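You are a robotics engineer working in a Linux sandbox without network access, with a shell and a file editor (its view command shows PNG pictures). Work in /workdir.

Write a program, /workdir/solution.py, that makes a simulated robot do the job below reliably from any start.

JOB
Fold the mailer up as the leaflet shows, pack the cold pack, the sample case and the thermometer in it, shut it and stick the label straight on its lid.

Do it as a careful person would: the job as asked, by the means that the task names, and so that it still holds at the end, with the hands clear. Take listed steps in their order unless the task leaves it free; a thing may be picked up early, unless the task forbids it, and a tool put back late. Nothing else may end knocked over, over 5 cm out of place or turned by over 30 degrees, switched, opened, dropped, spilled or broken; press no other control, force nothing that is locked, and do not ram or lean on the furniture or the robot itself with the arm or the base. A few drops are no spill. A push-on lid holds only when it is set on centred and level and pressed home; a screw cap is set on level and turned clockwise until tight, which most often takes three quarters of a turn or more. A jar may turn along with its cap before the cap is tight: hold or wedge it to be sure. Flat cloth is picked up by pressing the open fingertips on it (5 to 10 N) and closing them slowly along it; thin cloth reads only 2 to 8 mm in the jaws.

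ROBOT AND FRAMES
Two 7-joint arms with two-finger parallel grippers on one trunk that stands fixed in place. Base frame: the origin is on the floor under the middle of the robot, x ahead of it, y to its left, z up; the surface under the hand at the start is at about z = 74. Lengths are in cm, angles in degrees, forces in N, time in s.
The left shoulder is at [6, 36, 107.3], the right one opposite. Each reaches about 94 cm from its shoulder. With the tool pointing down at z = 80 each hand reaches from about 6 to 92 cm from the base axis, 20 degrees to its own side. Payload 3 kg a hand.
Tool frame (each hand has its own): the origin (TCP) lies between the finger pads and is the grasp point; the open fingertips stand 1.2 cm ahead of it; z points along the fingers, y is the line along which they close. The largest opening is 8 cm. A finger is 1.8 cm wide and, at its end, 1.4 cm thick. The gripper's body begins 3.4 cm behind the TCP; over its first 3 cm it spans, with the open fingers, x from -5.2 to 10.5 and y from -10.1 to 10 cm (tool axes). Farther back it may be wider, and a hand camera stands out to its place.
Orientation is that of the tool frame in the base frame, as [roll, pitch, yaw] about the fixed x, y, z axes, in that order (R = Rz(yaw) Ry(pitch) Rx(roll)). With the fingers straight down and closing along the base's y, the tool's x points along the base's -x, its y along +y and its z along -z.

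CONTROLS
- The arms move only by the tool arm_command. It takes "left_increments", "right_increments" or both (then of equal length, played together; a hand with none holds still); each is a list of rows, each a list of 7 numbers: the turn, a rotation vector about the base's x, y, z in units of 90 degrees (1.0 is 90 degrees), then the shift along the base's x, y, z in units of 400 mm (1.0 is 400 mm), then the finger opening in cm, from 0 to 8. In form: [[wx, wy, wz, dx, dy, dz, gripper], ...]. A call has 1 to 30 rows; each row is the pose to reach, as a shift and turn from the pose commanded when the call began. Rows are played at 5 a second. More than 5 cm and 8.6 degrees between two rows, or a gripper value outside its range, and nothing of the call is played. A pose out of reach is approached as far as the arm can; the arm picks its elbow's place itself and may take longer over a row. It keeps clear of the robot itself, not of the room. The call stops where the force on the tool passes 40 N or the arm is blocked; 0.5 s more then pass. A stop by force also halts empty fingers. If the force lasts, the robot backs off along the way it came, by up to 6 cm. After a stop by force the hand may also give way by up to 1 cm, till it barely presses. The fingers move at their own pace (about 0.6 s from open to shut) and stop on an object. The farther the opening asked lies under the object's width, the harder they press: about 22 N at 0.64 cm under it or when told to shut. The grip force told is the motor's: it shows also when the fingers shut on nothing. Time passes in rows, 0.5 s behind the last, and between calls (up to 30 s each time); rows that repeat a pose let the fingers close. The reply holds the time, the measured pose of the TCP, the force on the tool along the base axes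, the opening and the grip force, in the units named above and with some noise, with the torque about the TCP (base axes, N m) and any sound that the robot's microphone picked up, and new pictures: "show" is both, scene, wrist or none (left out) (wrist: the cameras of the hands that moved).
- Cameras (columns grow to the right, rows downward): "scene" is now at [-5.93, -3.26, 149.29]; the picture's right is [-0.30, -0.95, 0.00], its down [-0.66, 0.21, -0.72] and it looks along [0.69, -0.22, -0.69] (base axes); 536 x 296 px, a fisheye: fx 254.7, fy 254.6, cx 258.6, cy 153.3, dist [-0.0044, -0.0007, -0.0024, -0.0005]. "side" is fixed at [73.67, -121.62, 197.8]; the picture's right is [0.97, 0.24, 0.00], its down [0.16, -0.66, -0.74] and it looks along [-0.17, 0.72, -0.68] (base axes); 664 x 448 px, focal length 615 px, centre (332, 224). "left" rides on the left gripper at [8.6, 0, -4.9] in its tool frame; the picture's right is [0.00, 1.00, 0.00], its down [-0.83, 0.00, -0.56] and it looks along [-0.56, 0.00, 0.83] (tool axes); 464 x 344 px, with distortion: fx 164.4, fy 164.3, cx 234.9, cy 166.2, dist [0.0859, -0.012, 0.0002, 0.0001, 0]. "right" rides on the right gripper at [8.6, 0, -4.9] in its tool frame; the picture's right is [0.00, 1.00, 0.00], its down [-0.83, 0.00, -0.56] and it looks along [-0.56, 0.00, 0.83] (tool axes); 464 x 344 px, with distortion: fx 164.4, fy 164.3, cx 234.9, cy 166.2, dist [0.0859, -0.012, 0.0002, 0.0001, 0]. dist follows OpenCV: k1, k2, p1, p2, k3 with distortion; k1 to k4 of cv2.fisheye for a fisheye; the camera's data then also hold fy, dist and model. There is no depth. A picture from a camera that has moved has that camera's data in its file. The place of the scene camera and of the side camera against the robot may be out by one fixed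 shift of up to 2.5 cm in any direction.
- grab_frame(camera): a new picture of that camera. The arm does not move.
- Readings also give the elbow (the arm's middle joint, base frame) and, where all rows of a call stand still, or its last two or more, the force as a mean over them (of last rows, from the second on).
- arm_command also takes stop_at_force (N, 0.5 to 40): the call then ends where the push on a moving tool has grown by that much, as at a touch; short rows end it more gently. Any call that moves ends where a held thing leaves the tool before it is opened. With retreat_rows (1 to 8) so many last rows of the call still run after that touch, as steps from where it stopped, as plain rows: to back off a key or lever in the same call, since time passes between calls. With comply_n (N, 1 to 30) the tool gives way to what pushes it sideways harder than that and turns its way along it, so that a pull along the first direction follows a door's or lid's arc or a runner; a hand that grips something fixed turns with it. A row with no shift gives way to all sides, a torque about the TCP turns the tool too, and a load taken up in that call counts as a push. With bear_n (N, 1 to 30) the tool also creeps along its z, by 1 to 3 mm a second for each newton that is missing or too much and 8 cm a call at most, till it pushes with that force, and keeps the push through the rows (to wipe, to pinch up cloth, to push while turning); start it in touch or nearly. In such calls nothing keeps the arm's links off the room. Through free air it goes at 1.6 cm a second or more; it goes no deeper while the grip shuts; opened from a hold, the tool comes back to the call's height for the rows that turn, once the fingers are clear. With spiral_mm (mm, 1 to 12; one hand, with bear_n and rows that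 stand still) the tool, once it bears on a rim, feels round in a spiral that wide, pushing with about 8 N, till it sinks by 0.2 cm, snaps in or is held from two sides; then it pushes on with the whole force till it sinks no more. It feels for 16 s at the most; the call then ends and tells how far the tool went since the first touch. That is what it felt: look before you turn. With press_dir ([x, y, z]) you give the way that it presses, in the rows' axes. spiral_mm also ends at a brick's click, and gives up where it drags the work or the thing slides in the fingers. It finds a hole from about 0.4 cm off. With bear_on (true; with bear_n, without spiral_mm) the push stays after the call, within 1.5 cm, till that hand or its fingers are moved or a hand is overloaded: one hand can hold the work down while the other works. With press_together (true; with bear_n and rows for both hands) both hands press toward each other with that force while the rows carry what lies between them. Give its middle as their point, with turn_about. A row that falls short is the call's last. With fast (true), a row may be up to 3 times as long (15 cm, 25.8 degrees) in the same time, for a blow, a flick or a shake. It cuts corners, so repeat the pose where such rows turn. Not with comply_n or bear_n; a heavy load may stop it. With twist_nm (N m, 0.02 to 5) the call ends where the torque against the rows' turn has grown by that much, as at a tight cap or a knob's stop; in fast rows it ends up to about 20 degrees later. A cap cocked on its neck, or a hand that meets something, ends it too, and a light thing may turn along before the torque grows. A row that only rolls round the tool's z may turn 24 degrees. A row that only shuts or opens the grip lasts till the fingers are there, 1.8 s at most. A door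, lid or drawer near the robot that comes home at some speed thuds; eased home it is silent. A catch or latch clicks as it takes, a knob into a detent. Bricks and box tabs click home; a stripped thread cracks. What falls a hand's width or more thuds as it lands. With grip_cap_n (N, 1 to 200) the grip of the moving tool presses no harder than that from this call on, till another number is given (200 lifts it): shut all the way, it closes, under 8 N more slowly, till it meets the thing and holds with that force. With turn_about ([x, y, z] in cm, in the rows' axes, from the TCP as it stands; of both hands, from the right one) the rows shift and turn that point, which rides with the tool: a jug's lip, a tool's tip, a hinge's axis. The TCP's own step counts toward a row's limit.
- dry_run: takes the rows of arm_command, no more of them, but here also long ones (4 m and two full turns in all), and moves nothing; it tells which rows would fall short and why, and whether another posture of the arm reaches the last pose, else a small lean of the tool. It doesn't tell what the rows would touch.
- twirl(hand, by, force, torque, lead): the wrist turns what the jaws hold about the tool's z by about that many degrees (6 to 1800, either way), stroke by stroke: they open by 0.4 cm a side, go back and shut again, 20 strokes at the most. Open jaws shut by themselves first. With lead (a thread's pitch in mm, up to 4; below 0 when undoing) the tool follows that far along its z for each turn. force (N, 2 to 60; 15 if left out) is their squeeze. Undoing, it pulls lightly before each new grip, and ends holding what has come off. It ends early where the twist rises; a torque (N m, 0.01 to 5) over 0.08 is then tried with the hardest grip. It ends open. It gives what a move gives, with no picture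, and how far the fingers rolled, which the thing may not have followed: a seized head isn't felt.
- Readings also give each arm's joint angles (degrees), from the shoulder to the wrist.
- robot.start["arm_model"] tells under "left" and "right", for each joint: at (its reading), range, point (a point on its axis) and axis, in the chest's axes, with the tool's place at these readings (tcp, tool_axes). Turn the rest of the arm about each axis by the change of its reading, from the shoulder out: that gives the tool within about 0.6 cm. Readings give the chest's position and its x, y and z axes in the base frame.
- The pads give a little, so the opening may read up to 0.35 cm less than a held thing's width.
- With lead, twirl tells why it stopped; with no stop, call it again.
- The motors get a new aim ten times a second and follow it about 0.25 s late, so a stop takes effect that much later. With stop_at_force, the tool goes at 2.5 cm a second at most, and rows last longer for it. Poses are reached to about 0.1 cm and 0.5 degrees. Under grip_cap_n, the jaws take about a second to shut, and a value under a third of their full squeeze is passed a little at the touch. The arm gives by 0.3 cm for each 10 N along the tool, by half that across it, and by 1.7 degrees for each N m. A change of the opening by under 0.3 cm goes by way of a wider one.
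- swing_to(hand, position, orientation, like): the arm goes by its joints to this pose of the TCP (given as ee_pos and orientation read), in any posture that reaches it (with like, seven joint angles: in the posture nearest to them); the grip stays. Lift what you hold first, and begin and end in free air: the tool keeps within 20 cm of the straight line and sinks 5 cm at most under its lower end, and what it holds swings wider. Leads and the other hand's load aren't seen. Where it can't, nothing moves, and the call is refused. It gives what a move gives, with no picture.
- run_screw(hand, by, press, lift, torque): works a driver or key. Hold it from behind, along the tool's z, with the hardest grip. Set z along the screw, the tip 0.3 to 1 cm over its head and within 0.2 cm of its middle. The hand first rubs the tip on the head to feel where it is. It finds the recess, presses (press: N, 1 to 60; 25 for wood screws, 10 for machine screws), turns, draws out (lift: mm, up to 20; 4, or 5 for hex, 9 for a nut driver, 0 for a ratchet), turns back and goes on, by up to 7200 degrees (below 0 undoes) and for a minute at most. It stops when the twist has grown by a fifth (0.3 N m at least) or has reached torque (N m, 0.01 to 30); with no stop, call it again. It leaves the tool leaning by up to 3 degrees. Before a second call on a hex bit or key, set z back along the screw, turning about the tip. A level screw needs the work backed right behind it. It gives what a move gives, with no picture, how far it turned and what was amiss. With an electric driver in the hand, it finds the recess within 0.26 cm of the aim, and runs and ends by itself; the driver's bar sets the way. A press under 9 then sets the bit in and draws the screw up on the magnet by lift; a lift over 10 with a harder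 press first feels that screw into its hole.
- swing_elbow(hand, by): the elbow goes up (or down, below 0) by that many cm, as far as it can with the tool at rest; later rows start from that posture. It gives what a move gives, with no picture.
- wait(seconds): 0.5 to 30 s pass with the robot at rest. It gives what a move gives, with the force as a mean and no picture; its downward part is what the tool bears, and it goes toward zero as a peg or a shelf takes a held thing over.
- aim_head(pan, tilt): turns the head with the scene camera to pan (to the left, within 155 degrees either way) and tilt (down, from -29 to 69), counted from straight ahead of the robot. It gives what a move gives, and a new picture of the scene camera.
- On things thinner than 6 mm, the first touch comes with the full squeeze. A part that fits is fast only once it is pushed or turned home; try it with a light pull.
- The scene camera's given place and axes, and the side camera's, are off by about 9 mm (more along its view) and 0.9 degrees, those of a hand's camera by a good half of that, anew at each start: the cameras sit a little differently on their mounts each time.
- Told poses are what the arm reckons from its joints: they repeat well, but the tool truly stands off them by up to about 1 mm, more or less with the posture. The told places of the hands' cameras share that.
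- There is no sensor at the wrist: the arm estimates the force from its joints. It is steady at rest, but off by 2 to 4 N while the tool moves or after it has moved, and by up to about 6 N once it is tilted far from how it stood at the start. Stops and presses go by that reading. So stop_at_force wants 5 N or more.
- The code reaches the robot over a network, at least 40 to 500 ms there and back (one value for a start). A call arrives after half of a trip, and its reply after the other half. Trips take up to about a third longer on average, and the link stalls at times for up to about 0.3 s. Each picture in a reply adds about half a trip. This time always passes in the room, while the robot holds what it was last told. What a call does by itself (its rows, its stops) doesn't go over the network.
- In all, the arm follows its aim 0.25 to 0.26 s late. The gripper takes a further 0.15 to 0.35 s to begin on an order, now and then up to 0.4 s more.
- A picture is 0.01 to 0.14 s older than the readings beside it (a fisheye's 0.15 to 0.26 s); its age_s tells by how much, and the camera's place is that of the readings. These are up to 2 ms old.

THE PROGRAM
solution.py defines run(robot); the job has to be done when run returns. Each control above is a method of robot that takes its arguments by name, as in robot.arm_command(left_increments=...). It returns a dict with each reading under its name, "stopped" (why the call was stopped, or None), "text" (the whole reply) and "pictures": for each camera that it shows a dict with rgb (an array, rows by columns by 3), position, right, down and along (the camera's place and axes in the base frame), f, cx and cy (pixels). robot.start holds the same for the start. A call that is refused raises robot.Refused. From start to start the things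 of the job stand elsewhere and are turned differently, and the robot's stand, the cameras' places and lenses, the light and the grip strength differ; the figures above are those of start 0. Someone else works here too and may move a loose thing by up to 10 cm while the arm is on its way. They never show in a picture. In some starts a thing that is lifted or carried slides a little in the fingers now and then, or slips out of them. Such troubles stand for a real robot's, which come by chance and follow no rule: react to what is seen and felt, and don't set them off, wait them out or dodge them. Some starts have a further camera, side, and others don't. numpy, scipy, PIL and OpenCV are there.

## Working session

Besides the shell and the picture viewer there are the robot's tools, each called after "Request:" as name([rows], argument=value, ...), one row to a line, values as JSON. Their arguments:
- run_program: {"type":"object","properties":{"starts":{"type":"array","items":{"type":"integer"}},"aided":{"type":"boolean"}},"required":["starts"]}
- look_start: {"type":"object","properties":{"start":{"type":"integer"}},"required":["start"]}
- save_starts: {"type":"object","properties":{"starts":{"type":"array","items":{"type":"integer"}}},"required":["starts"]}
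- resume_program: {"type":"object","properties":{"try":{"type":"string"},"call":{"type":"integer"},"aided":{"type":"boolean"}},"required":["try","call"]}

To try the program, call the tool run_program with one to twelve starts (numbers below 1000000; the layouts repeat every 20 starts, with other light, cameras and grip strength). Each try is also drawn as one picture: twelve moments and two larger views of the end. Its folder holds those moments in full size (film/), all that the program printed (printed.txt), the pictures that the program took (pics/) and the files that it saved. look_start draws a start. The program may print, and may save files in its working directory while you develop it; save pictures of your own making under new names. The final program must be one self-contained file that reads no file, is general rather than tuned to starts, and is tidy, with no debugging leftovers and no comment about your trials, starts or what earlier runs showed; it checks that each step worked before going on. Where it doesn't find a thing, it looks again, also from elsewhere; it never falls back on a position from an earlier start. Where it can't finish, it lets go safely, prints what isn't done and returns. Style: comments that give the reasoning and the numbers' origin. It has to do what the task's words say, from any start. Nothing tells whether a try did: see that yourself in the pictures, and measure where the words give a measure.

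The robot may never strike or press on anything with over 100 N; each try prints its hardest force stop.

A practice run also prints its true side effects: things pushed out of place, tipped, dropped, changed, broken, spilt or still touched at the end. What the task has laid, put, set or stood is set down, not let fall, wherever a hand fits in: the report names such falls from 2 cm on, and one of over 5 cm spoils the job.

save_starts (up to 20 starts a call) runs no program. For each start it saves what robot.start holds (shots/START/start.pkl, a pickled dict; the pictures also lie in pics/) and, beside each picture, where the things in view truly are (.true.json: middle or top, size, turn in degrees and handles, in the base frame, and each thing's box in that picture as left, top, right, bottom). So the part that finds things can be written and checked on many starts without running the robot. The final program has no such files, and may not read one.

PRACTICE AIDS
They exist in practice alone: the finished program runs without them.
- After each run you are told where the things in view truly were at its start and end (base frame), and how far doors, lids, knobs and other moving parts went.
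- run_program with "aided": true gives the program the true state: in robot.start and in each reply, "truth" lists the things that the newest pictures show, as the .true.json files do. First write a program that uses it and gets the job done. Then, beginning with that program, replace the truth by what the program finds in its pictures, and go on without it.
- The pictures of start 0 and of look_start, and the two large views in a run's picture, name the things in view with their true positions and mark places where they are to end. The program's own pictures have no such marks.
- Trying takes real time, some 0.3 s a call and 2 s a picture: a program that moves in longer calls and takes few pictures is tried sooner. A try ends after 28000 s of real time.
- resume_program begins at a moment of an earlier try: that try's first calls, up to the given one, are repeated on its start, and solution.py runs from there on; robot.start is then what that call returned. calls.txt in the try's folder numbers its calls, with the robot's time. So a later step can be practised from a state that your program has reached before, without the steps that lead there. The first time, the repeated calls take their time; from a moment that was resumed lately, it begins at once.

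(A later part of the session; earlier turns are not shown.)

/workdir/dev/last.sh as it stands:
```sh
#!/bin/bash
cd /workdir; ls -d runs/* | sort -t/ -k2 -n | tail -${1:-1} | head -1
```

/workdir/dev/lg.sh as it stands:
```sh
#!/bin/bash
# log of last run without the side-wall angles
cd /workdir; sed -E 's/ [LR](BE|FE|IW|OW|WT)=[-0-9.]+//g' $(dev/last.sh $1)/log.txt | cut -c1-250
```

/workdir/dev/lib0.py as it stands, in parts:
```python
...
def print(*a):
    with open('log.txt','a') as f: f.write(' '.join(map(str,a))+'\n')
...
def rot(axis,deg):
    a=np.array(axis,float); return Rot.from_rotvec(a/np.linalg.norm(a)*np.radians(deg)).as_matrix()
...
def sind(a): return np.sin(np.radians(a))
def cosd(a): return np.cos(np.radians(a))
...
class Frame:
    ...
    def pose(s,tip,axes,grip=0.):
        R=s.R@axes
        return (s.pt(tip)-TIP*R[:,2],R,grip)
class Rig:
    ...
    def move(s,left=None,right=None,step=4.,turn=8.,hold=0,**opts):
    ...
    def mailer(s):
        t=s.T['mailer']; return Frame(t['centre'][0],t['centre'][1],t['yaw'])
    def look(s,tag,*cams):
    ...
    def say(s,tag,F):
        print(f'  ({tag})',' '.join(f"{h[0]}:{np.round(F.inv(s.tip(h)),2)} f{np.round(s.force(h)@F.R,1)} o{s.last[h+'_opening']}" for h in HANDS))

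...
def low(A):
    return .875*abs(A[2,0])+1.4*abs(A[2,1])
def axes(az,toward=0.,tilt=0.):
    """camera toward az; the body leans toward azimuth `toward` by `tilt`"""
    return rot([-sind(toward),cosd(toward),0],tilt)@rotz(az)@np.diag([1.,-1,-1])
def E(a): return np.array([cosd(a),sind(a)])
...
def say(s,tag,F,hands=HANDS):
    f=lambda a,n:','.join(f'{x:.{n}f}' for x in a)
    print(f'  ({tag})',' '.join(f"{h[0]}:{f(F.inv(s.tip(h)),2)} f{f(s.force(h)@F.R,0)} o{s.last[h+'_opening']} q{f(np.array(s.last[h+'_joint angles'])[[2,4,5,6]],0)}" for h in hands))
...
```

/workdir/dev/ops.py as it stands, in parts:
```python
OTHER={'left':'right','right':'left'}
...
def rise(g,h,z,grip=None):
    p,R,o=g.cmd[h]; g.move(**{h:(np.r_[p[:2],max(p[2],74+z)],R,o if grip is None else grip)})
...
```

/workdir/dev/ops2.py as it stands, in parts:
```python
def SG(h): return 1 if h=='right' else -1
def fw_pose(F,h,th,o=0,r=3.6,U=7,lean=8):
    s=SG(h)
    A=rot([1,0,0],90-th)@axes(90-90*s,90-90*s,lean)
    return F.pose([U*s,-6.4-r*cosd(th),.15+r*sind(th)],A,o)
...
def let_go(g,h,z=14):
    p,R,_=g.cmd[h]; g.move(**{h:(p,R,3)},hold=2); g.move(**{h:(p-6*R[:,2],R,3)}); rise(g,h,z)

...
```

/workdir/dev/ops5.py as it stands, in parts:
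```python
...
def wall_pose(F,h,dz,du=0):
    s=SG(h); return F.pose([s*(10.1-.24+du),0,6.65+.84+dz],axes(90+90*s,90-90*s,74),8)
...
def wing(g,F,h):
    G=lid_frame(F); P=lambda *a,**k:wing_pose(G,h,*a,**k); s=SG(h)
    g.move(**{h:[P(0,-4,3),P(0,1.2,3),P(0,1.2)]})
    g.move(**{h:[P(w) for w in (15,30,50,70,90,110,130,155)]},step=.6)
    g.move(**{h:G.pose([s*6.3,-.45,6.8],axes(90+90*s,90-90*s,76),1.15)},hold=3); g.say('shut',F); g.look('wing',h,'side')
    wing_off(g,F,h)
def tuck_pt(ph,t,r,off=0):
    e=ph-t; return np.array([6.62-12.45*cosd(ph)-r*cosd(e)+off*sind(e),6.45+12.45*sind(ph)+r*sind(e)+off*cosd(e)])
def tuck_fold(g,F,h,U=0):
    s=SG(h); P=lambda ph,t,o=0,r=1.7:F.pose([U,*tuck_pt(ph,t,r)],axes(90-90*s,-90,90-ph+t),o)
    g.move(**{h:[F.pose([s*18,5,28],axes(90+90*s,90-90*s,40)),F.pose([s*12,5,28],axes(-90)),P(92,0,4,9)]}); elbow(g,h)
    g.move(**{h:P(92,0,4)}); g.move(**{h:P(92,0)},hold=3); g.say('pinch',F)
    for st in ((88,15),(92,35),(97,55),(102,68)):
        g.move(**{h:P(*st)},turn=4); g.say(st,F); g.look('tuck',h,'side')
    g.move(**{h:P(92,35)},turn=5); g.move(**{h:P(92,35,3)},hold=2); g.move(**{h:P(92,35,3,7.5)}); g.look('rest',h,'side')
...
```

```bash
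cd /workdir; dev/lg.sh | sed -E 's/t=[0-9.]+ //; s/ FW=89..//; s/ BW=88..//; s/ [LR]LW=-[0-9.]+//g'
```

```text
[start] M [49.0, -4.2, 74.2] -90.0 0
  elbow right [23.89, -37.42, 134.58] -20.7 -> [23.89, -37.42, 134.58] -20.7 None
[item] M [49.0, -4.2, 74.1] -90.0 0
[over] M [49.0, -4.2, 74.1] -90.0 0
[grip] M [49.0, -4.2, 74.1] -90.0 0
   RESYNC left 0.06 stopped in row 3 (left hand): the held thing left the tool; the commanded pose is now the measured one
[lift] M [49.0, -4.2, 74.1] -90.0 0
[via] M [49.0, -4.2, 74.1] -90.0 0
[near] M [49.0, -4.2, 74.1] -90.0 0
[hover] M [49.0, -4.2, 74.1] -90.0 0
  (in) l:4.63,0.41,1.79 f-1,2,1 o0.0 q0,21,21,26
  (open) l:4.62,0.40,1.77 f-1,2,1 o5.45 q0,21,21,26
[out] M [49.0, -4.2, 74.1] -90.0 0
{'name': 'cold pack', 'centre': [53.2, 35.3, 74.9], 'size': [5.0, 9.0, 1.8], 'yaw': -179.0, 'tilt': 0, 'foot_top_z': [74.0, 75.8]}
[item] M [49.0, -4.2, 74.1] -90.0 0
[over] M [49.0, -4.2, 74.1] -90.0 0
[grip] M [49.0, -4.2, 74.1] -90.0 0
   RESYNC left 0.07 stopped in row 3 (left hand): the held thing left the tool; the commanded pose is now the measured one
[lift] M [49.0, -4.2, 74.1] -90.0 0
[via] M [49.0, -4.2, 74.1] -90.0 0
[near] M [49.0, -4.2, 74.1] -90.0 0
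[hover] M [49.0, -4.2, 74.1] -90.0 0
  (in) l:-4.59,0.43,1.99 f1,1,0 o0.0 q-12,-2,36,44
  (open) l:-4.59,0.44,2.00 f0,2,-0 o5.68 q-12,-2,36,44
[out] M [49.0, -4.2, 74.1] -90.0 0
{'name': 'sample case', 'centre': [64.3, 23.2, 75.0], 'size': [5.2, 10.0, 2.0], 'yaw': -88.0, 'tilt': 0, 'foot_top_z': [74.0, 76.0]}
[item] M [49.0, -4.2, 74.1] -90.0 0
[over] M [49.0, -4.2, 74.1] -90.0 0
[grip] M [49.0, -4.2, 74.1] -90.0 0
[lift] M [49.0, -4.2, 74.1] -90.0 0
[via] M [49.0, -4.2, 74.1] -90.0 0
[near] M [49.0, -4.2, 74.1] -90.0 0
[hover] M [49.0, -4.2, 74.1] -90.0 0
  (in) l:0.05,0.42,2.32 f-2,0,-0 o3.14 q-9,11,29,36
  (open) l:0.06,0.42,2.33 f-1,1,-0 o3.63 q-9,11,29,36
[out] M [49.0, -4.2, 74.1] -90.0 0
{'name': 'thermometer', 'centre': [49.4, -4.3, 75.1], 'size': [3.2, 7.0, 1.6], 'yaw': 90.0, 'tilt': 0, 'foot_top_z': [74.3, 75.9]}
  elbow left [24.89, 31.19, 133.5] -20.6 -> [24.89, 31.19, 133.5] -20.6 None
  (hold) l:-9.80,0.02,7.50 f-5,-2,14 o7.99 q-13,104,77,18 r:23.89,0.01,15.44 f-4,-0,-0 o7.99 q-20,73,87,22
  (shut) l:-9.93,0.11,7.49 f-6,-1,15 o7.99 q-13,104,77,18 r:6.42,6.40,13.30 f-3,-1,-1 o1.16 q-8,92,77,28
[wing] M [48.9, -4.3, 74.4] -91.0 1 L=-0.9 RLW=163.2
[rest] M [48.9, -4.4, 74.1] -91.0 0 RLW=89.1
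  (hold) l:-15.84,-0.05,11.55 f-3,-1,0 o7.95 q-18,95,79,20 r:9.84,0.06,7.30 f-4,-2,10 o7.95 q-9,94,77,15
  (shut) l:-6.34,6.41,13.28 f-6,1,0 o1.09 q-13,102,75,31 r:9.92,0.07,7.30 f-4,-2,9 o7.99 q-9,94,77,15
[wing] M [48.7, -4.0, 74.4] -91.0 1 LLW=165.9 RLW=88.9
[rest] M [48.7, -4.0, 74.2] -92.0 0 LLW=91.1 RLW=88.9
  (pinch) l:-0.02,7.08,20.64 f1,2,0 o0.26 q-2,2,55,-55 r:10.20,0.43,7.29 f-5,-2,9 o7.99 q-9,94,77,15
  ((88, 15)) l:-0.01,5.67,20.56 f-0,1,-1 o0.26 q-8,-15,33,-38 r:10.20,0.43,7.29 f-5,-2,9 o7.99 q-9,94,77,15
[tuck] M [48.7, -4.0, 74.1] -92.0 0 BW=87.5 LLW=90.9 L=5.3 RLW=88.9 TF=12.7
  ((92, 35)) l:-0.01,6.03,20.40 f-2,-1,3 o0.26 q-22,-44,20,-11 r:10.19,0.46,7.29 f-6,-2,9 o7.99 q-9,94,77,15
[tuck] M [48.8, -4.0, 74.1] -92.0 0 BW=87.5 LLW=90.9 L=2.0 RLW=88.9 TF=31.9
  ((97, 55)) l:0.02,6.79,20.07 f-0,-0,4 o0.26 q-36,-81,19,27 r:10.18,0.47,7.29 f-5,-2,9 o7.99 q-9,94,77,15
[tuck] M [48.8, -4.0, 74.1] -92.0 0 BW=85.7 LLW=90.9 RLW=88.9 TF=51.8
  ((102, 68)) l:0.01,7.70,19.78 f-2,1,2 o0.26 q-40,-96,21,43 r:10.19,0.46,7.29 f-4,-1,7 o7.99 q-9,94,77,15
[tuck] M [49.4, -4.0, 74.2] -92.0 0 BW=84.1 LLW=90.9 RLW=88.9 TF=60.7
[rest] M [48.6, -3.9, 74.1] -92.0 0 BW=84.4 L=1.4 RLW=88.9 TF=30.9
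  ((90, 50, 0, 4.8)) l:0.02,4.17,23.02 f-2,1,3 o0.0 q-20,-34,25,-22 r:10.30,0.56,7.29 f-4,-0,0 o7.99 q-9,94,77,15
[shut] M [48.6, -3.9, 74.1] -92.0 0 BW=84.4 L=2.9 RLW=88.9 TF=52.8
  ((88, 62, 0, 5.2)) l:0.04,0.21,20.92 f-1,0,3 o0.0 q-19,-37,25,-15 r:10.29,0.56,7.29 f-3,-0,-1 o7.99 q-9,94,77,15
[shut] M [48.6, -3.9, 74.1] -92.0 0 BW=86.0 LLW=90.9 L=13.6 RLW=88.9 TF=63.3
  ((86, 80, 0, 3.6)) l:0.09,0.75,19.13 f0,-1,3 o0.0 q-16,-27,25,-24 r:10.30,0.56,7.31 f-4,-1,-1 o7.99 q-9,94,77,15
[shut] M [48.7, -3.9, 74.1] -92.0 0 BW=86.0 LLW=90.9 L=9.9 RLW=88.9 TF=85.9
  ((82, 95)) l:0.02,-0.41,18.01 f-1,2,4 o0.0 q-10,-10,32,-39 r:10.28,0.56,7.30 f-4,-0,-1 o7.99 q-9,94,77,15
[shut] M [48.7, -3.9, 74.1] -92.0 0 BW=87.0 LLW=90.9 L=14.2 RLW=88.8 TF=89.1
  ((72, 104)) l:0.03,-2.00,16.43 f-1,2,6 o0.0 q-10,-12,29,-36 r:10.29,0.56,7.30 f-5,-1,-1 o7.99 q-9,94,77,15
[shut] M [48.7, -3.9, 74.1] -92.0 0 BW=87.6 LLW=90.9 L=22.4 RLW=88.8 TF=97.1
  ((60, 107)) l:0.05,-3.87,14.50 f-2,-0,4 o0.0 q-11,-15,25,-32 r:10.28,0.56,7.30 f-6,-1,-1 o7.99 q-9,94,77,15
[shut] M [48.7, -3.9, 74.1] -92.0 0 FW=88.9 LLW=90.9 L=34.4 RLW=88.8 TF=100.0
  ((48, 108)) l:0.04,-5.24,12.29 f-2,1,2 o0.0 q-14,-14,21,-31 r:10.28,0.56,7.29 f-5,-0,-2 o7.99 q-9,94,77,15
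[shut] M [49.8, -3.9, 74.1] -92.0 0 BW=87.6 FW=88.9 LLW=90.9 L=49.5 RLW=88.8 TF=86.8
  ((36, 108)) l:0.04,-6.24,10.01 f0,1,0 o0.0 q-14,-16,18,-28 r:10.30,0.56,7.29 f-6,-1,-1 o7.99 q-9,94,77,15
[shut] M [50.1, -3.9, 74.1] -92.0 0 FW=88.8 LLW=90.9 L=61.4 RLW=88.8 TF=79.9
  ((27, 108)) l:0.03,-6.69,8.14 f-2,1,1 o0.0 q-16,-18,15,-25 r:10.29,0.56,7.30 f-6,-1,0 o7.99 q-9,94,77,15
[shut] M [50.4, -3.9, 74.1] -92.0 0 FW=88.8 LLW=90.9 L=69.8 RLW=88.8 TF=75.3
  ((22, 107)) l:0.03,-6.85,7.11 f0,2,1 o0.0 q-16,-18,13,-25 r:10.29,0.56,7.30 f-5,-2,-1 o7.99 q-9,94,77,15
[shut] M [50.4, -3.9, 74.1] -92.0 0 FW=88.8 LLW=90.9 L=74.4 RLW=88.8 TF=72.6
  ((19, 104)) l:0.05,-7.05,6.54 f-0,1,2 o0.0 q-16,-18,12,-24 r:10.29,0.56,7.29 f-5,-1,-0 o7.99 q-9,94,77,15
[shut] M [50.5, -3.9, 74.1] -92.0 0 FW=88.8 LLW=90.9 L=77.3 RLW=88.8 TF=68.9
[let] M [50.5, -3.9, 74.1] -92.0 0 BW=87.7 FW=88.8 LLW=90.9 L=44.0 RLW=88.8 TF=56.4
  (20) l:0.04,-3.11,10.85 f0,1,0 o0.0 q-4,3,34,-49 r:10.29,0.56,7.30 f-5,-1,-1 o7.99 q-9,94,77,15
[press] M [55.2, -4.2, 74.1] -95.0 0 FW=88.8 LLW=90.8 L=49.4 RLW=88.8 TF=62.0
  (10) l:0.01,-3.67,8.91 f1,1,2 o0.0 q-3,3,31,-49 r:10.30,0.56,7.30 f-4,-1,0 o7.99 q-9,94,77,15
[press] M [55.8, -4.3, 74.1] -95.0 0 FW=88.8 LLW=90.8 L=58.8 RLW=88.8 TF=56.3
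  (4) l:0.01,-3.77,7.64 f-1,-1,1 o0.0 q-3,3,30,-49 r:10.29,0.56,7.30 f-5,-0,-0 o7.99 q-9,94,77,15
[press] M [56.2, -4.3, 74.1] -96.0 0 FW=88.8 LLW=90.8 L=65.6 RLW=88.8 TF=56.0
  (0) l:0.01,-3.82,6.82 f-1,-1,2 o0.0 q-3,3,28,-49 r:10.29,0.56,7.30 f-5,-2,1 o7.99 q-9,94,77,15
[press] M [56.6, -4.4, 74.1] -96.0 0 FW=88.7 LLW=90.8 L=69.7 RLW=88.8 TF=55.8
  (-1) l:0.00,-3.81,6.65 f-2,-1,3 o0.0 q-3,3,28,-49 r:10.29,0.56,7.29 f-5,-1,0 o7.99 q-9,94,77,15
[press] M [56.7, -4.4, 74.1] -96.0 0 FW=88.7 LLW=90.8 L=70.8 RLW=88.8 TF=55.8
[done] M [56.7, -4.4, 74.1] -96.0 0 FW=88.7 LLW=90.8 L=44.1 RLW=88.8 TF=55.7
[end] M [56.7, -4.4, 74.1] -96.0 0 FW=88.7 LLW=90.8 L=44.1 RLW=88.8 TF=55.7
```

```bash
cd /workdir
cat >> dev/ops5.py <<'E'
def pack(g,name,u,lean,depth=1.0):
  for k in range(3):
    g.look('item','side','left'); F=g.mailer()
    t=g.T[name]; w,l,hh=t['size']; c=t['centre']; h='left'
    az=(t['yaw']+90-60)%180+60
    W=Frame(c[0],c[1],0); A=axes(az); o=min(8,w+2)
    if not k: g.move(left=[F.pose([-27,-3,12],axes(-90)),W.pose([0,0,12],A)])
    g.move(left=[W.pose([0,0,4],A,o),W.pose([0,0,hh-depth],A,o)],step=2)
    g.move(left=W.pose([0,0,hh-depth],A,0),hold=3); g.say('grip',W,[h]); print(g.last['left_grip_force'])
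    g.move(left=W.pose([0,0,10],A,0),step=1.5); g.say('lift',W,[h])
    if g.last['left_opening']<1: continue
    A=axes(-90,180,lean); z=2.3 if not lean else .5+(hh-depth)*cosd(lean)+w/2*sind(abs(lean))
    g.move(left=F.pose([-29,-2,10],A)); g.look('via','side'); F=g.mailer()
    g.move(left=F.pose([-17,-2,10],A)); g.look('near','side'); F=g.mailer()
    g.move(left=F.pose([u,-1,10],A)); g.look('hover','side','left','right'); F=g.mailer()
    g.move(left=[F.pose([u,.4,9],A),F.pose([u,.4,z+1],A)],step=2); g.move(left=F.pose([u,.4,z],A),step=.3); g.say('in',F,[h])
    g.move(left=F.pose([u,.4,z],A,w+.45),hold=3); p,R,o=g.cmd[h]; g.move(left=(p-9*R[:,2],R,o)); g.look('out',h,'side'); print(g.T[name]['centre'],g.T[name]['yaw']); break
def stop_pose(F,dv=0,dz=0,du=0): return F.pose([du,6.7+.875+dv,3.5+dz],axes(90,90,12),8)
def shut(g,F,h,U=0):
    s=SG(h); o=OTHER[h]
    def P(ph,t,back=0,r=3.9):
        e=ph-t; lean=np.interp(e,[-80,-10,10,60],[14,12,25,30]); A=axes(90-90*s,-90,lean)
        return F.pose([U,*(tuck_pt(ph,t,r,.15+back)-np.array([cosd(lean),sind(lean)])*(1.4 if e<=lean else -1.4))],A)
    g.move(**{h:[P(92,34,2,7),P(92,34,.6,4.8)]},hold=1)
    for st in [(90,50,0,4.8),(88,62,0,3.2),(86,80,0,3.6),(82,95),(72,106),(62,110),(48,112),(36,112),(27,112),(22,109),(19,105)]:
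        g.move(**{h:P(*st)},step=.6,turn=4); g.say(st,F); g.look('shut',h,'side')
        if st[0]==62:
            g.move(**{o:[stop_pose(F,4,6,-26*s),stop_pose(F,4,2),stop_pose(F,2)]}); g.move(**{o:stop_pose(F,.1)},step=.5); g.say('stop',F); g.look('stop',o,'side')
    g.move(**{h:[P(19,104,1),F.pose([0,-8,14],axes(90-90*s,-90,10))]}); g.look('let',h,'side')
    A=axes(90-90*s,-90,10); Q=lambda ph:F.pose([0,6.62-11.8*cosd(ph)+1.4,6.85+11.8*sind(ph)],A)
    g.move(**{o:[stop_pose(F,3,1),stop_pose(F,4,8,-26*s)]})
    g.move(**{h:Q(34)})
    for ph in (20,10,4,0,-1):
        g.move(**{h:Q(ph)},step=.4); g.say(ph,F); g.look('press',h,'side')
    rise(g,h,14); g.look('done',h,'side')
E
sed -i 's/76),1.15)/76),1.05)/' dev/ops5.py
cat > dev/e17.py <<'E'
def take_fw(g,F,h,th=90):
    g.move(**{h:[F.pose([24*SG(h),-6,16],axes(-90)),fw_pose(F,h,th,4,12,U=12),fw_pose(F,h,th,4,9),fw_pose(F,h,th,4)]}); g.move(**{h:fw_pose(F,h,th,0)},hold=3); g.say('pinch',F)
def run(robot):
    g=Rig(robot); g.look('start','right','scene','left'); F=g.mailer()
    let_go(g,'right',14); g.move(right=F.pose([34,-6,18],axes(-90)))
    rise(g,'left',14)
    pack(g,'cold pack',4.6,11); pack(g,'sample case',-4.6,-11); pack(g,'thermometer',0.05,0,.8)
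    F=g.mailer(); g.move(left=[F.pose([-22,-3,14],axes(-90)),wall_pose(F,'left',8,10)])
    take_fw(g,F,'right'); wing(g,F,'left')
    take_fw(g,F,'left'); let_go(g,'right'); g.move(right=[F.pose([22,-6,16],axes(-90)),wall_pose(F,'right',8,10)]); wing(g,F,'right')
    F=g.mailer(); tuck_fold(g,F,'right',5); let_go(g,'left'); g.move(left=[F.pose([-26,-4,16],axes(180)),F.pose([-27,4,16],axes(120))])
    shut(g,g.mailer(),'right')
    g.look('end','side','left','right')
E
dev/mk.sh lib0.py ops.py ops2.py ops3.py ops4.py ops5.py e17.py
```

```text
(no output)
```

Request:
resume_program(try="035_start14", call=314, aided=true)

```text
start 14: the program ran to its end; ended at 603 s after 183 calls; force stops 1, the hardest at 40 N; side effects: send box left dust is still touched; picture: runs/039_start14/film.png
truly, at the start (base frame, cm): mailer middle [47.9, 1.3, 74.1], turned -91.0 degrees; cold pack middle [53.4, 35.4, 74.9], turned -168.0 degrees; mailer inside top [48.3, 1.3, 74.3], turned -91.0 degrees; sample case middle [60.3, 22.5, 75.0], turned -105.0 degrees; thermometer middle [62.5, 43.3, 74.8], turned 110.0 degrees; label middle [47.3, -37.3, 81.5], turned -74.0 degrees; mailer left inner wall middle [48.4, 21.7, 74.1], turned to 0.0 degrees (shut 90.0, open 0.0); mailer right back ear middle [57.0, -11.8, 74.1], turned to 0.0 degrees (shut 90.0, open 0.0); mailer left wall top middle [48.3, 18.3, 74.1], turned to 0.0 degrees (shut 90.0, open 0.0); mailer right outer wall middle [47.5, -12.2, 74.1], turned to 0.0 degrees (shut 90.0, open 0.0); mailer right wall top middle [47.4, -15.7, 74.1], turned to 0.0 degrees (shut 90.0, open 0.0); mailer right lid wing middle [66.7, -10.7, 74.1], turned to 0.0 degrees (shut 90.0, open 0.0); mailer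 right inner wall middle [47.4, -19.1, 74.1], turned to 0.0 degrees (shut 90.0, open 0.0); mailer back wall middle [57.4, 1.1, 74.1], turned to -0.0 degrees (shut 90.0, open 0.0); mailer left outer wall middle [48.2, 14.8, 74.1], turned to 0.0 degrees (shut 90.0, open 0.0); mailer lid middle [66.8, 0.8, 74.1], turned to -0.0 degrees (shut 90.0, open 0.0)
truly, at the end (base frame, cm): mailer middle [51.3, -8.6, 74.1], turned -101.0 degrees; cold pack middle [46.9, 23.1, 74.9], turned -91.0 degrees; mailer inside top [51.7, -8.7, 74.3], turned -101.0 degrees; sample case middle [52.6, -3.2, 75.3], turned -100.0 degrees; thermometer middle [51.5, -8.8, 75.1], turned 78.0 degrees; label middle [47.3, -37.3, 81.5], turned -74.0 degrees; mailer left wall top middle [53.2, 1.3, 80.5], turned to 82.7 degrees (shut 90.0, open 0.0); mailer left lid wing middle [58.3, -1.0, 87.0], turned to 100.3 degrees (shut 90.0, open 0.0); mailer left outer wall middle [53.2, 1.6, 77.3], turned to 89.6 degrees (shut 90.0, open 0.0); mailer front wall middle [45.0, -7.4, 77.3], turned to 88.7 degrees (shut 90.0, open 0.0); mailer left inner wall middle [53.1, 0.9, 77.4], turned to 96.5 degrees (shut 90.0, open 0.0); mailer left back ear middle [57.0, 0.5, 77.5], turned to 89.7 degrees (shut 90.0, open 0.0); mailer left front ear middle [49.6, 1.9, 77.2], turned to 89.6 degrees (shut 90.0, open 0.0); mailer lid middle [58.9, -10.0, 86.6], turned to 0.0 degrees (shut 90.0, open 0.0); mailer tuck flap middle [58.0, -9.8, 95.1], turned to 40.3 degrees (shut 90.0, open 0.0); mailer right wall top middle [49.5, -18.4, 80.5], turned to 80.4 degrees (shut 90.0, open 0.0)
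truly, parts that move: mailer left inner wall turns from 90 (shut) to 0 (open) degrees: 0 at the start, 0 to 96.8 on the way, 96.5 at the end; mailer right back ear turns from 90 (shut) to 0 (open) degrees: 0 at the start, 0 to 89.6 on the way, 89.6 at the end; mailer left wall top turns from 90 (shut) to 0 (open) degrees: 0 at the start, 0 to 82.7 on the way, 82.7 at the end; mailer right outer wall turns from 90 (shut) to 0 (open) degrees: 0 at the start, 0 to 89.6 on the way, 89.6 at the end; mailer right wall top turns from 90 (shut) to 0 (open) degrees: 0 at the start, 0 to 80.4 on the way, 80.4 at the end; mailer right lid wing turns from 90 (shut) to 0 (open) degrees: 0 at the start, -1 to 164.2 on the way, 89 at the end; mailer right inner wall turns from 90 (shut) to 0 (open) degrees: 0 at the start, 0 to 99 on the way, 98.9 at the end; mailer back wall turns from 90 (shut) to 0 (open) degrees: -0 at the start, -0 to 88.9 on the way, 84.1 at the end
```

```bash
cd /workdir; dev/lg.sh | sed -E 's/t=[0-9.]+ //; s/ FW=8[89]..//; s/ BW=88..//; s/ [LR]LW=-[0-9.]+//g'
```

```text
[start] M [49.0, -4.2, 74.2] -90.0 0
[item] M [49.0, -4.2, 74.1] -90.0 0
  (grip) l:0.03,0.04,0.82 f1,2,0 o4.95 q-7,13,15,-87
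29.9
  (lift) l:-0.00,0.05,9.95 f1,-0,1 o4.95 q-12,5,26,-82
   TEXT ['heard: thud']
[via] M [49.0, -4.2, 74.1] -90.0 0
   RESYNC left 11.91 stopped in row 1 (left hand): the held thing left the tool; the commanded pose is now the measured one
[near] M [49.0, -4.2, 74.1] -90.0 0
[hover] M [49.0, -4.2, 74.1] -90.0 0
  (in) l:4.45,0.38,1.75 f-1,1,1 o0.0 q1,21,21,26
[out] M [49.0, -4.2, 74.1] -90.0 0
[46.9, 23.1, 74.9] -91.0
[item] M [49.0, -4.2, 74.1] -90.0 0
  (grip) l:-0.01,0.11,0.96 f-1,-0,0 o5.12 q-11,14,29,2
29.8
  (lift) l:-0.02,0.20,9.93 f1,-1,0 o5.12 q-14,10,37,4
[via] M [49.0, -4.2, 74.1] -90.0 0
[near] M [49.0, -4.2, 74.1] -90.0 0
[hover] M [49.0, -4.2, 74.1] -90.0 0
  (in) l:-4.69,0.40,1.95 f-1,1,1 o5.12 q-12,-2,36,45
[out] M [49.0, -4.2, 74.1] -90.0 0
[49.4, 0.6, 75.3] -89.0
[item] M [49.0, -4.2, 74.1] -90.0 0
  (grip) l:-0.00,0.11,0.80 f1,0,0 o3.14 q-19,26,27,-5
30.2
  (lift) l:0.03,0.04,9.92 f1,1,1 o3.14 q-27,19,36,-0
[via] M [49.0, -4.2, 74.1] -90.0 0
[near] M [49.0, -4.2, 74.1] -90.0 0
[hover] M [49.0, -4.2, 74.1] -90.0 0
  (in) l:-0.14,0.39,2.34 f-1,1,4 o3.14 q-9,11,29,36
   RESYNC left 0.16 stopped in row 2 (left hand): the force on the tool passed its limit at 40 N (the readings are from after the stop); the commanded pose is now the measured one
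[out] M [49.0, -4.2, 74.1] -90.0 0
[49.3, -4.1, 75.1] 90.0
  (pinch) l:-19.88,0.07,15.52 f-4,2,-0 o7.99 q-23,89,80,24 r:7.02,-6.43,3.82 f-0,-1,1 o0.26 q5,30,10,-83
  (shut) l:-6.42,6.50,13.30 f-8,3,-0 o1.02 q-14,103,76,30 r:7.07,-6.40,3.80 f3,-0,0 o0.26 q5,30,10,-83
[wing] M [49.2, -4.4, 74.3] -91.0 1 LLW=165.7 L=2.1
[rest] M [49.0, -4.2, 74.2] -90.0 0 LLW=90.8 L=-1.5
  (pinch) l:-7.00,-6.37,3.80 f-0,-0,0 o0.26 q10,11,12,-60 r:7.04,-6.45,3.79 f-1,0,1 o0.26 q5,29,10,-82
  (shut) l:-7.07,-6.39,3.80 f-6,-2,1 o0.26 q10,11,11,-60 r:6.44,6.46,13.32 f-1,0,-1 o1.09 q-8,92,77,28
[wing] M [49.2, -4.1, 74.3] -89.0 1 L=1.0 RLW=164.2
[rest] M [49.1, -4.2, 74.2] -90.0 0 RLW=89.5
  (pinch) l:-7.00,-6.48,3.82 f-1,1,-0 o0.26 q10,10,12,-60 r:5.05,7.07,20.60 f-1,0,0 o0.26 q-1,2,50,-63
  ((88, 15)) l:-7.00,-6.46,3.81 f-1,2,-1 o0.26 q10,11,12,-60 r:4.97,5.61,20.56 f-0,-2,1 o0.26 q-4,-18,26,-46
[tuck] M [49.1, -4.2, 74.2] -90.0 0 LLW=137.8 L=3.8 RLW=89.5 TF=13.3
  ((92, 35)) l:-6.98,-6.46,3.83 f2,4,-2 o0.26 q10,11,12,-60 r:4.94,6.03,20.38 f-3,-5,3 o0.26 q-11,-62,15,-6
[tuck] M [49.1, -4.2, 74.2] -90.0 0 LLW=134.6 L=0.9 RLW=89.5 TF=32.9
  ((97, 55)) l:-6.97,-6.47,3.82 f2,3,-1 o0.26 q10,11,12,-60 r:4.96,6.78,20.04 f-3,-3,4 o0.26 q-13,-106,19,37
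[tuck] M [49.1, -4.2, 74.2] -90.0 0 BW=85.1 LLW=128.9 RLW=89.5 TF=51.5
  ((102, 68)) l:-6.97,-6.46,3.84 f-0,4,-0 o0.26 q10,11,12,-60 r:4.96,7.70,19.73 f-4,-4,3 o0.26 q-12,-120,27,52
[tuck] M [49.1, -4.2, 74.2] -90.0 0 BW=84.1 LLW=119.3 L=-2.9 RLW=89.5 TF=64.0
[rest] M [49.1, -4.2, 74.2] -90.0 0 BW=84.1 LLW=124.7 RLW=89.5 TF=31.4
  ((90, 50, 0, 4.8)) l:-26.98,4.08,16.01 f0,2,0 o0.0 q-0,0,36,-134 r:0.03,4.26,22.82 f-3,-2,1 o0.0 q-7,-42,22,-20
[shut] M [49.7, -4.2, 74.1] -93.0 0 BW=84.1 LLW=90.9 L=-1.4 RLW=89.4 TF=31.2
  ((88, 62, 0, 3.2)) l:-26.97,4.06,16.02 f1,3,-1 o0.0 q-0,0,36,-134 r:0.00,2.07,19.82 f-0,-2,0 o0.0 q-6,-45,21,-15
[shut] M [49.7, -4.2, 74.1] -93.0 0 BW=84.1 LLW=90.9 L=-1.4 RLW=89.4 TF=31.2
  ((86, 80, 0, 3.6)) l:-26.98,4.07,16.01 f0,2,0 o0.0 q-0,0,36,-134 r:-0.04,0.85,18.85 f-1,-1,1 o0.0 q-5,-36,21,-22
[shut] M [49.7, -4.2, 74.1] -93.0 0 BW=84.1 LLW=90.9 L=-1.4 RLW=89.4 TF=31.2
  ((82, 95)) l:-26.98,4.08,16.01 f0,1,-1 o0.0 q-0,0,36,-134 r:-0.01,-0.29,17.72 f-1,-0,-1 o0.0 q-1,-16,27,-40
[shut] M [49.7, -4.2, 74.1] -93.0 0 BW=84.1 LLW=90.9 L=-1.4 RLW=89.4 TF=31.2
  ((72, 106)) l:-26.98,4.07,16.02 f-0,2,-1 o0.0 q-0,0,36,-134 r:-0.06,-1.86,16.18 f-2,-0,5 o0.0 q-1,-19,24,-36
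[shut] M [49.7, -4.2, 74.3] -93.0 1 BW=84.1 LLW=90.8 L=-1.4 RLW=89.4 TF=56.2
  ((62, 110)) l:-26.98,4.07,16.02 f-0,2,-1 o0.0 q-0,0,36,-134 r:-0.15,-3.33,14.55 f-1,-2,4 o0.0 q-2,-23,21,-31
[shut] M [49.7, -4.2, 74.2] -93.0 1 LLW=90.8 RLW=89.4 TF=74.6
   TEXT ['the left forearm leant on something, up to 41 N', 'hardest press of base, trunk or arm so far: 35 N']
   RESYNC left 30.23 stopped in row 1 (left hand): the arm was blocked (forearm on something outside); the commanded pose is now the measured one
   TEXT ['the left forearm leant on something, up to 21 N', 'hardest press of base, trunk or arm so far: 35 N']
   TEXT ['the left forearm leant on something, up to 47 N', 'hardest press of base, trunk or arm so far: 35 N']
   RESYNC left 15.03 stopped in row 1 (left hand): the arm was blocked (forearm on something outside); the commanded pose is now the measured one
  (stop) l:-13.49,5.81,9.79 f-1,1,-2 o7.99 q65,-52,56,-104 r:-0.17,-3.38,14.47 f0,0,-0 o0.0 q-1,-22,21,-31
[stop] M [51.4, -8.3, 74.1] -100.0 0 LLW=104.7 TF=40.3
   TEXT ['hardest press of base, trunk or arm so far: 35 N']
  ((48, 112)) l:-13.50,5.80,9.79 f-1,1,-1 o7.99 q65,-52,56,-104 r:-0.03,-4.88,11.94 f-1,-0,1 o0.0 q-2,-27,18,-26
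[shut] M [51.4, -8.3, 74.1] -100.0 0 LLW=104.3
   TEXT ['hardest press of base, trunk or arm so far: 35 N']
  ((36, 112)) l:-13.50,5.80,9.79 f0,0,1 o7.99 q65,-52,56,-104 r:-0.04,-5.83,9.67 f-0,-2,1 o0.0 q-5,-33,14,-20
[shut] M [51.4, -8.3, 74.1] -100.0 0 LLW=103.8
   TEXT ['hardest press of base, trunk or arm so far: 35 N']
  ((27, 112)) l:-13.50,5.80,9.79 f-0,1,1 o7.99 q65,-52,56,-104 r:-0.08,-6.29,7.90 f-2,-2,-0 o0.0 q-6,-36,12,-16
[shut] M [51.4, -8.3, 74.1] -100.0 0 LLW=103.6
   TEXT ['hardest press of base, trunk or arm so far: 35 N']
  ((22, 109)) l:-13.50,5.80,9.79 f-1,2,1 o7.99 q65,-52,56,-104 r:-0.02,-6.57,6.90 f-2,-1,-0 o0.0 q-8,-38,10,-14
[shut] M [51.4, -8.4, 74.1] -100.0 0 LLW=103.2
   TEXT ['hardest press of base, trunk or arm so far: 35 N']
  ((19, 105)) l:-13.50,5.80,9.79 f-2,1,0 o7.99 q65,-52,56,-104 r:-0.02,-6.94,6.25 f-1,0,0 o0.0 q-9,-40,9,-12
[shut] M [51.4, -8.4, 74.1] -100.0 0 LLW=103.2
   TEXT ['hardest press of base, trunk or arm so far: 35 N']
[let] M [51.4, -8.4, 74.1] -100.0 0 LLW=102.0 TF=40.3
   TEXT ['the left forearm leant on something, up to 35 N', 'hardest press of base, trunk or arm so far: 35 N']
   RESYNC left 13.99 stopped in row 1 (left hand): the arm was blocked (hand on something outside); the commanded pose is now the measured one
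   TEXT ['the left forearm leant on something, up to 14 N', 'hardest press of base, trunk or arm so far: 35 N']
   TEXT ['the left forearm leant on something, up to 20 N', 'hardest press of base, trunk or arm so far: 35 N']
  (20) l:-13.37,5.72,9.85 f-0,2,-0 o7.99 q67,-55,58,-102 r:-0.03,-3.07,10.86 f-1,-1,3 o0.0 q1,-20,19,-34
[press] M [51.3, -8.6, 74.1] -101.0 0 BW=84.1 LLW=100.8
   TEXT ['the left forearm leant on something, up to 17 N', 'hardest press of base, trunk or arm so far: 35 N']
  (10) l:-13.37,5.72,9.84 f-1,2,-0 o7.99 q67,-55,58,-102 r:-0.00,-3.58,8.85 f-1,-1,1 o0.0 q-0,-22,16,-32
[press] M [51.3, -8.6, 74.1] -101.0 0 LLW=100.8
   TEXT ['the left forearm leant on something, up to 17 N', 'hardest press of base, trunk or arm so far: 35 N']
  (4) l:-13.37,5.72,9.85 f-1,2,-0 o7.99 q67,-55,58,-102 r:0.03,-3.77,7.64 f-1,-2,0 o0.0 q-1,-23,15,-30
[press] M [51.3, -8.6, 74.1] -101.0 0 BW=84.1 LLW=100.8
   TEXT ['the left forearm leant on something, up to 17 N', 'hardest press of base, trunk or arm so far: 35 N']
  (0) l:-13.37,5.72,9.85 f-0,1,0 o7.99 q67,-55,58,-102 r:-0.00,-3.76,6.87 f-1,-1,1 o0.0 q-2,-24,14,-30
[press] M [51.3, -8.6, 74.1] -101.0 0 BW=84.1 LLW=100.8
   TEXT ['the left forearm leant on something, up to 15 N', 'hardest press of base, trunk or arm so far: 35 N']
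  (-1) l:-13.37,5.72,9.85 f-0,1,0 o7.99 q67,-55,58,-102 r:-0.02,-3.83,6.62 f-0,-0,1 o0.0 q-2,-24,14,-29
[press] M [51.3, -8.6, 74.1] -101.0 0 BW=84.1 LLW=100.8
   TEXT ['the left forearm leant on something, up to 24 N', 'hardest press of base, trunk or arm so far: 35 N']
[done] M [51.3, -8.6, 74.1] -101.0 0 LLW=100.3 TF=40.3
[end] M [51.3, -8.6, 74.1] -101.0 0 LLW=100.3 TF=40.3
```

```bash
cd /workdir
grep -n "out\]" runs/039_start14/log.txt | cut -c1-40; grep -B1 -A3 -E " 4(5|6)[0-9]\.[0-9] s grab" runs/039_start14/calls.txt | tr '\n' ';' | cut -c1-900
cat >> dev/ops5.py <<'E'
def tilted(h,fwd,out):
    s=SG(h); return rot([1,0,0],fwd)@axes(90-90*s,90-90*s,out)
def tuck_fold(g,F,h,U=0):
    s=SG(h); P=lambda ph,t,o=0,r=1.7:F.pose([U,*tuck_pt(ph,t,r)],tilted(h,90-ph+t,0),o)
    g.move(**{h:[F.pose([s*18,5,28],axes(90+90*s,90-90*s,40)),F.pose([s*12,5,28],axes(-90)),P(92,0,6,9)]})
    g.move(**{h:P(92,0,6)}); g.move(**{h:P(92,0)},hold=3); g.say('pinch',F,[h])
    for st in ((84,12),(81,32),(81,50),(91,23)):
        g.move(**{h:P(*st)},turn=4); g.say(st,F,[h]); g.look('tuck',h,'side')
    g.move(**{h:P(91,23,3)},hold=2); g.move(**{h:P(91,23,3,7.5)}); g.look('rest',h,'side')
def stop_pose(F,h,dv=0,dz=0,du=0): return F.pose([du*SG(h),6.7+.875+dv,3+dz],rot([1,0,0],-12)@axes(90,90-90*SG(h),22),8)
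def shut(g,F,h,U=0):
    s=SG(h); o=OTHER[h]
    def P(ph,t,back=0,r=4.0):
        e=ph-t; lean=np.interp(e,[-80,-20],[14,0]); out=np.interp(e,[-45,-10],[20,0]); A=tilted(h,lean,out)
        c=tuck_pt(ph,t,r,.15+back)-1.4*E(lean) if e<=0 else tuck_pt(ph,t,5.85,.15)+[5.85-r-1.4,back]
        return F.pose([U,c[0],c[1]+.875*sind(out)],A)
    g.move(**{h:P(91,23,.8)},hold=2)
    for st in [(90,35),(89,50),(88,68),(86,86),(82,97),(72,106),(62,110),(48,112),(36,112),(27,112),(22,109),(19,105)]:
        g.move(**{h:P(*st)},step=.6,turn=4); g.say(st,F); g.look('shut',h,'side')
        if st[0]==62:
            g.move(**{o:[stop_pose(F,o,4,7,20),stop_pose(F,o,4,2),stop_pose(F,o,2)]}); g.move(**{o:stop_pose(F,o,.1)},step=.5); g.say('stop',F); g.look('stop',o,'side')
    A=tilted(h,10,15)
    g.move(**{h:[P(19,104,1),F.pose([0,-8,14],A)]}); g.look('let',h,'side')
    Q=lambda ph:F.pose([0,6.62-11.8*cosd(ph)+1.4,6.6+low(A)+11.8*sind(ph)],A)
    g.move(**{o:[stop_pose(F,o,3,1),stop_pose(F,o,4,9,20)]})
    g.move(**{h:Q(34)})
    for ph in (20,10,4,0,-1):
        g.move(**{h:Q(ph)},step=.4); g.say(ph,F,[h]); g.look('press',h,'side')
    rise(g,h,14); g.look('done',h,'side')
E
cat > dev/e18.py <<'E'
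def take_fw(g,F,h,th=90,U=7,lean=8):
    P=lambda *a:fw_pose(F,h,th,*a,U=U,lean=lean)
    g.move(**{h:[F.pose([24*SG(h),-6,16],axes(-90)),F.pose([14*SG(h),-12,11],tilted(h,0,lean),4),F.pose([U*SG(h),-11,9],tilted(h,0,lean),4),P(4,8),P(4,3.6)]}); g.move(**{h:P(0,3.6)},hold=3); g.say('pinch',F)
def run(robot):
    g=Rig(robot); g.look('start','right','scene','left'); F=g.mailer()
    g.move(right=wall_pose(F,'right',8,10))
    take_fw(g,F,'left'); wing(g,F,'right')
    let_go(g,'left'); g.move(left=[F.pose([-22,-6,16],axes(-90)),wall_pose(F,'left',8,10)])
    take_fw(g,F,'right',U=4,lean=0); wing(g,F,'left')
    let_go(g,'right',10); g.move(right=[F.pose([4,-12,10],axes(0)),F.pose([26,-8,16],axes(0)),F.pose([27,4,16],axes(60))]); g.look('free','side')
    F=g.mailer(); tuck_fold(g,F,'left')
    shut(g,g.mailer(),'left')
    g.look('end','side','left','right')
E
dev/mk.sh lib0.py ops.py ops2.py ops3.py ops4.py ops5.py e18.py
```

```text
12:[out] t=404.9 M [49.0, -4.2, 74.1] -9
22:[out] t=429.4 M [49.0, -4.2, 74.1] -9
33:[out] t=454.9 M [49.0, -4.2, 74.1] -9
380 454.9 s arm_command;381 455.1 s grab_frame;382 455.4 s grab_frame;383 460.3 s arm_command;384 465.0 s arm_command;385 467.1 s arm_command;
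```

Request:
resume_program(try="039_start14", call=382, aided=true)

```text
start 14: the program ran to its end; ended at 602 s after 120 calls; force stops 1, the hardest at 52 N; side effects: send box flap is still touched; picture: runs/040_start14/film.png
truly, at the start (base frame, cm): mailer middle [47.9, 1.3, 74.1], turned -91.0 degrees; cold pack middle [53.4, 35.4, 74.9], turned -168.0 degrees; mailer inside top [48.3, 1.3, 74.3], turned -91.0 degrees; sample case middle [60.3, 22.5, 75.0], turned -105.0 degrees; thermometer middle [62.5, 43.3, 74.8], turned 110.0 degrees; label middle [47.3, -37.3, 81.5], turned -74.0 degrees; mailer left inner wall middle [48.4, 21.7, 74.1], turned to 0.0 degrees (shut 90.0, open 0.0); mailer right back ear middle [57.0, -11.8, 74.1], turned to 0.0 degrees (shut 90.0, open 0.0); mailer left wall top middle [48.3, 18.3, 74.1], turned to 0.0 degrees (shut 90.0, open 0.0); mailer right outer wall middle [47.5, -12.2, 74.1], turned to 0.0 degrees (shut 90.0, open 0.0); mailer right wall top middle [47.4, -15.7, 74.1], turned to 0.0 degrees (shut 90.0, open 0.0); mailer right lid wing middle [66.7, -10.7, 74.1], turned to 0.0 degrees (shut 90.0, open 0.0); mailer right inner wall middle [47.4, -19.1, 74.1], turned to 0.0 degrees (shut 90.0, open 0.0); mailer back wall middle [57.4, 1.1, 74.1], turned to -0.0 degrees (shut 90.0, open 0.0); mailer left outer wall middle [48.2, 14.8, 74.1], turned to 0.0 degrees (shut 90.0, open 0.0); mailer lid middle [66.8, 0.8, 74.1], turned to -0.0 degrees (shut 90.0, open 0.0)
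truly, at the end (base frame, cm): mailer middle [56.9, -0.1, 74.1], turned -110.0 degrees; cold pack middle [49.6, -20.7, 74.9], turned -89.0 degrees; mailer inside top [57.2, -0.2, 74.3], turned -110.0 degrees; sample case middle [64.4, 22.6, 75.0], turned -92.0 degrees; thermometer middle [62.5, 43.3, 74.8], turned 110.0 degrees; label middle [47.3, -37.3, 81.5], turned -74.0 degrees; mailer lid middle [57.8, -0.4, 83.8], turned to 56.2 degrees (shut 90.0, open 0.0); mailer tuck flap middle [50.5, 2.2, 88.3], turned to 7.8 degrees (shut 90.0, open 0.0); mailer right lid wing middle [53.4, -8.7, 81.9], turned to 89.0 degrees (shut 90.0, open 0.0); mailer back wall middle [62.8, -2.2, 77.3], turned to 91.2 degrees (shut 90.0, open 0.0); mailer right wall top middle [53.5, -9.5, 80.4], turned to 93.4 degrees (shut 90.0, open 0.0); mailer front wall middle [50.8, 2.1, 77.3], turned to 89.0 degrees (shut 90.0, open 0.0); mailer left inner wall middle [60.1, 9.0, 77.4], turned to 92.4 degrees (shut 90.0, open 0.0); mailer right outer wall middle [53.4, -9.8, 77.3], turned to 89.6 degrees (shut 90.0, open 0.0); mailer left outer wall middle [60.4, 9.6, 77.3], turned to 89.6 degrees (shut 90.0, open 0.0); label feeder middle [50.8, -36.3, 77.7], turned -74.0 degrees
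truly, parts that move: mailer left inner wall turns from 90 (shut) to 0 (open) degrees: 0 at the start, 0 to 96.8 on the way, 92.4 at the end; mailer right back ear turns from 90 (shut) to 0 (open) degrees: 0 at the start, 0 to 89.6 on the way, 89.6 at the end; mailer left wall top turns from 90 (shut) to 0 (open) degrees: 0 at the start, 0 to 87 on the way, 87 at the end; mailer right outer wall turns from 90 (shut) to 0 (open) degrees: 0 at the start, 0 to 89.6 on the way, 89.6 at the end; mailer right wall top turns from 90 (shut) to 0 (open) degrees: 0 at the start, 0 to 95 on the way, 93.4 at the end; mailer right lid wing turns from 90 (shut) to 0 (open) degrees: 0 at the start, -1 to 164.2 on the way, 89 at the end; mailer right inner wall turns from 90 (shut) to 0 (open) degrees: 0 at the start, 0 to 99 on the way, 85.9 at the end; mailer back wall turns from 90 (shut) to 0 (open) degrees: -0 at the start, -0 to 91.2 on the way, 91.2 at the end
```

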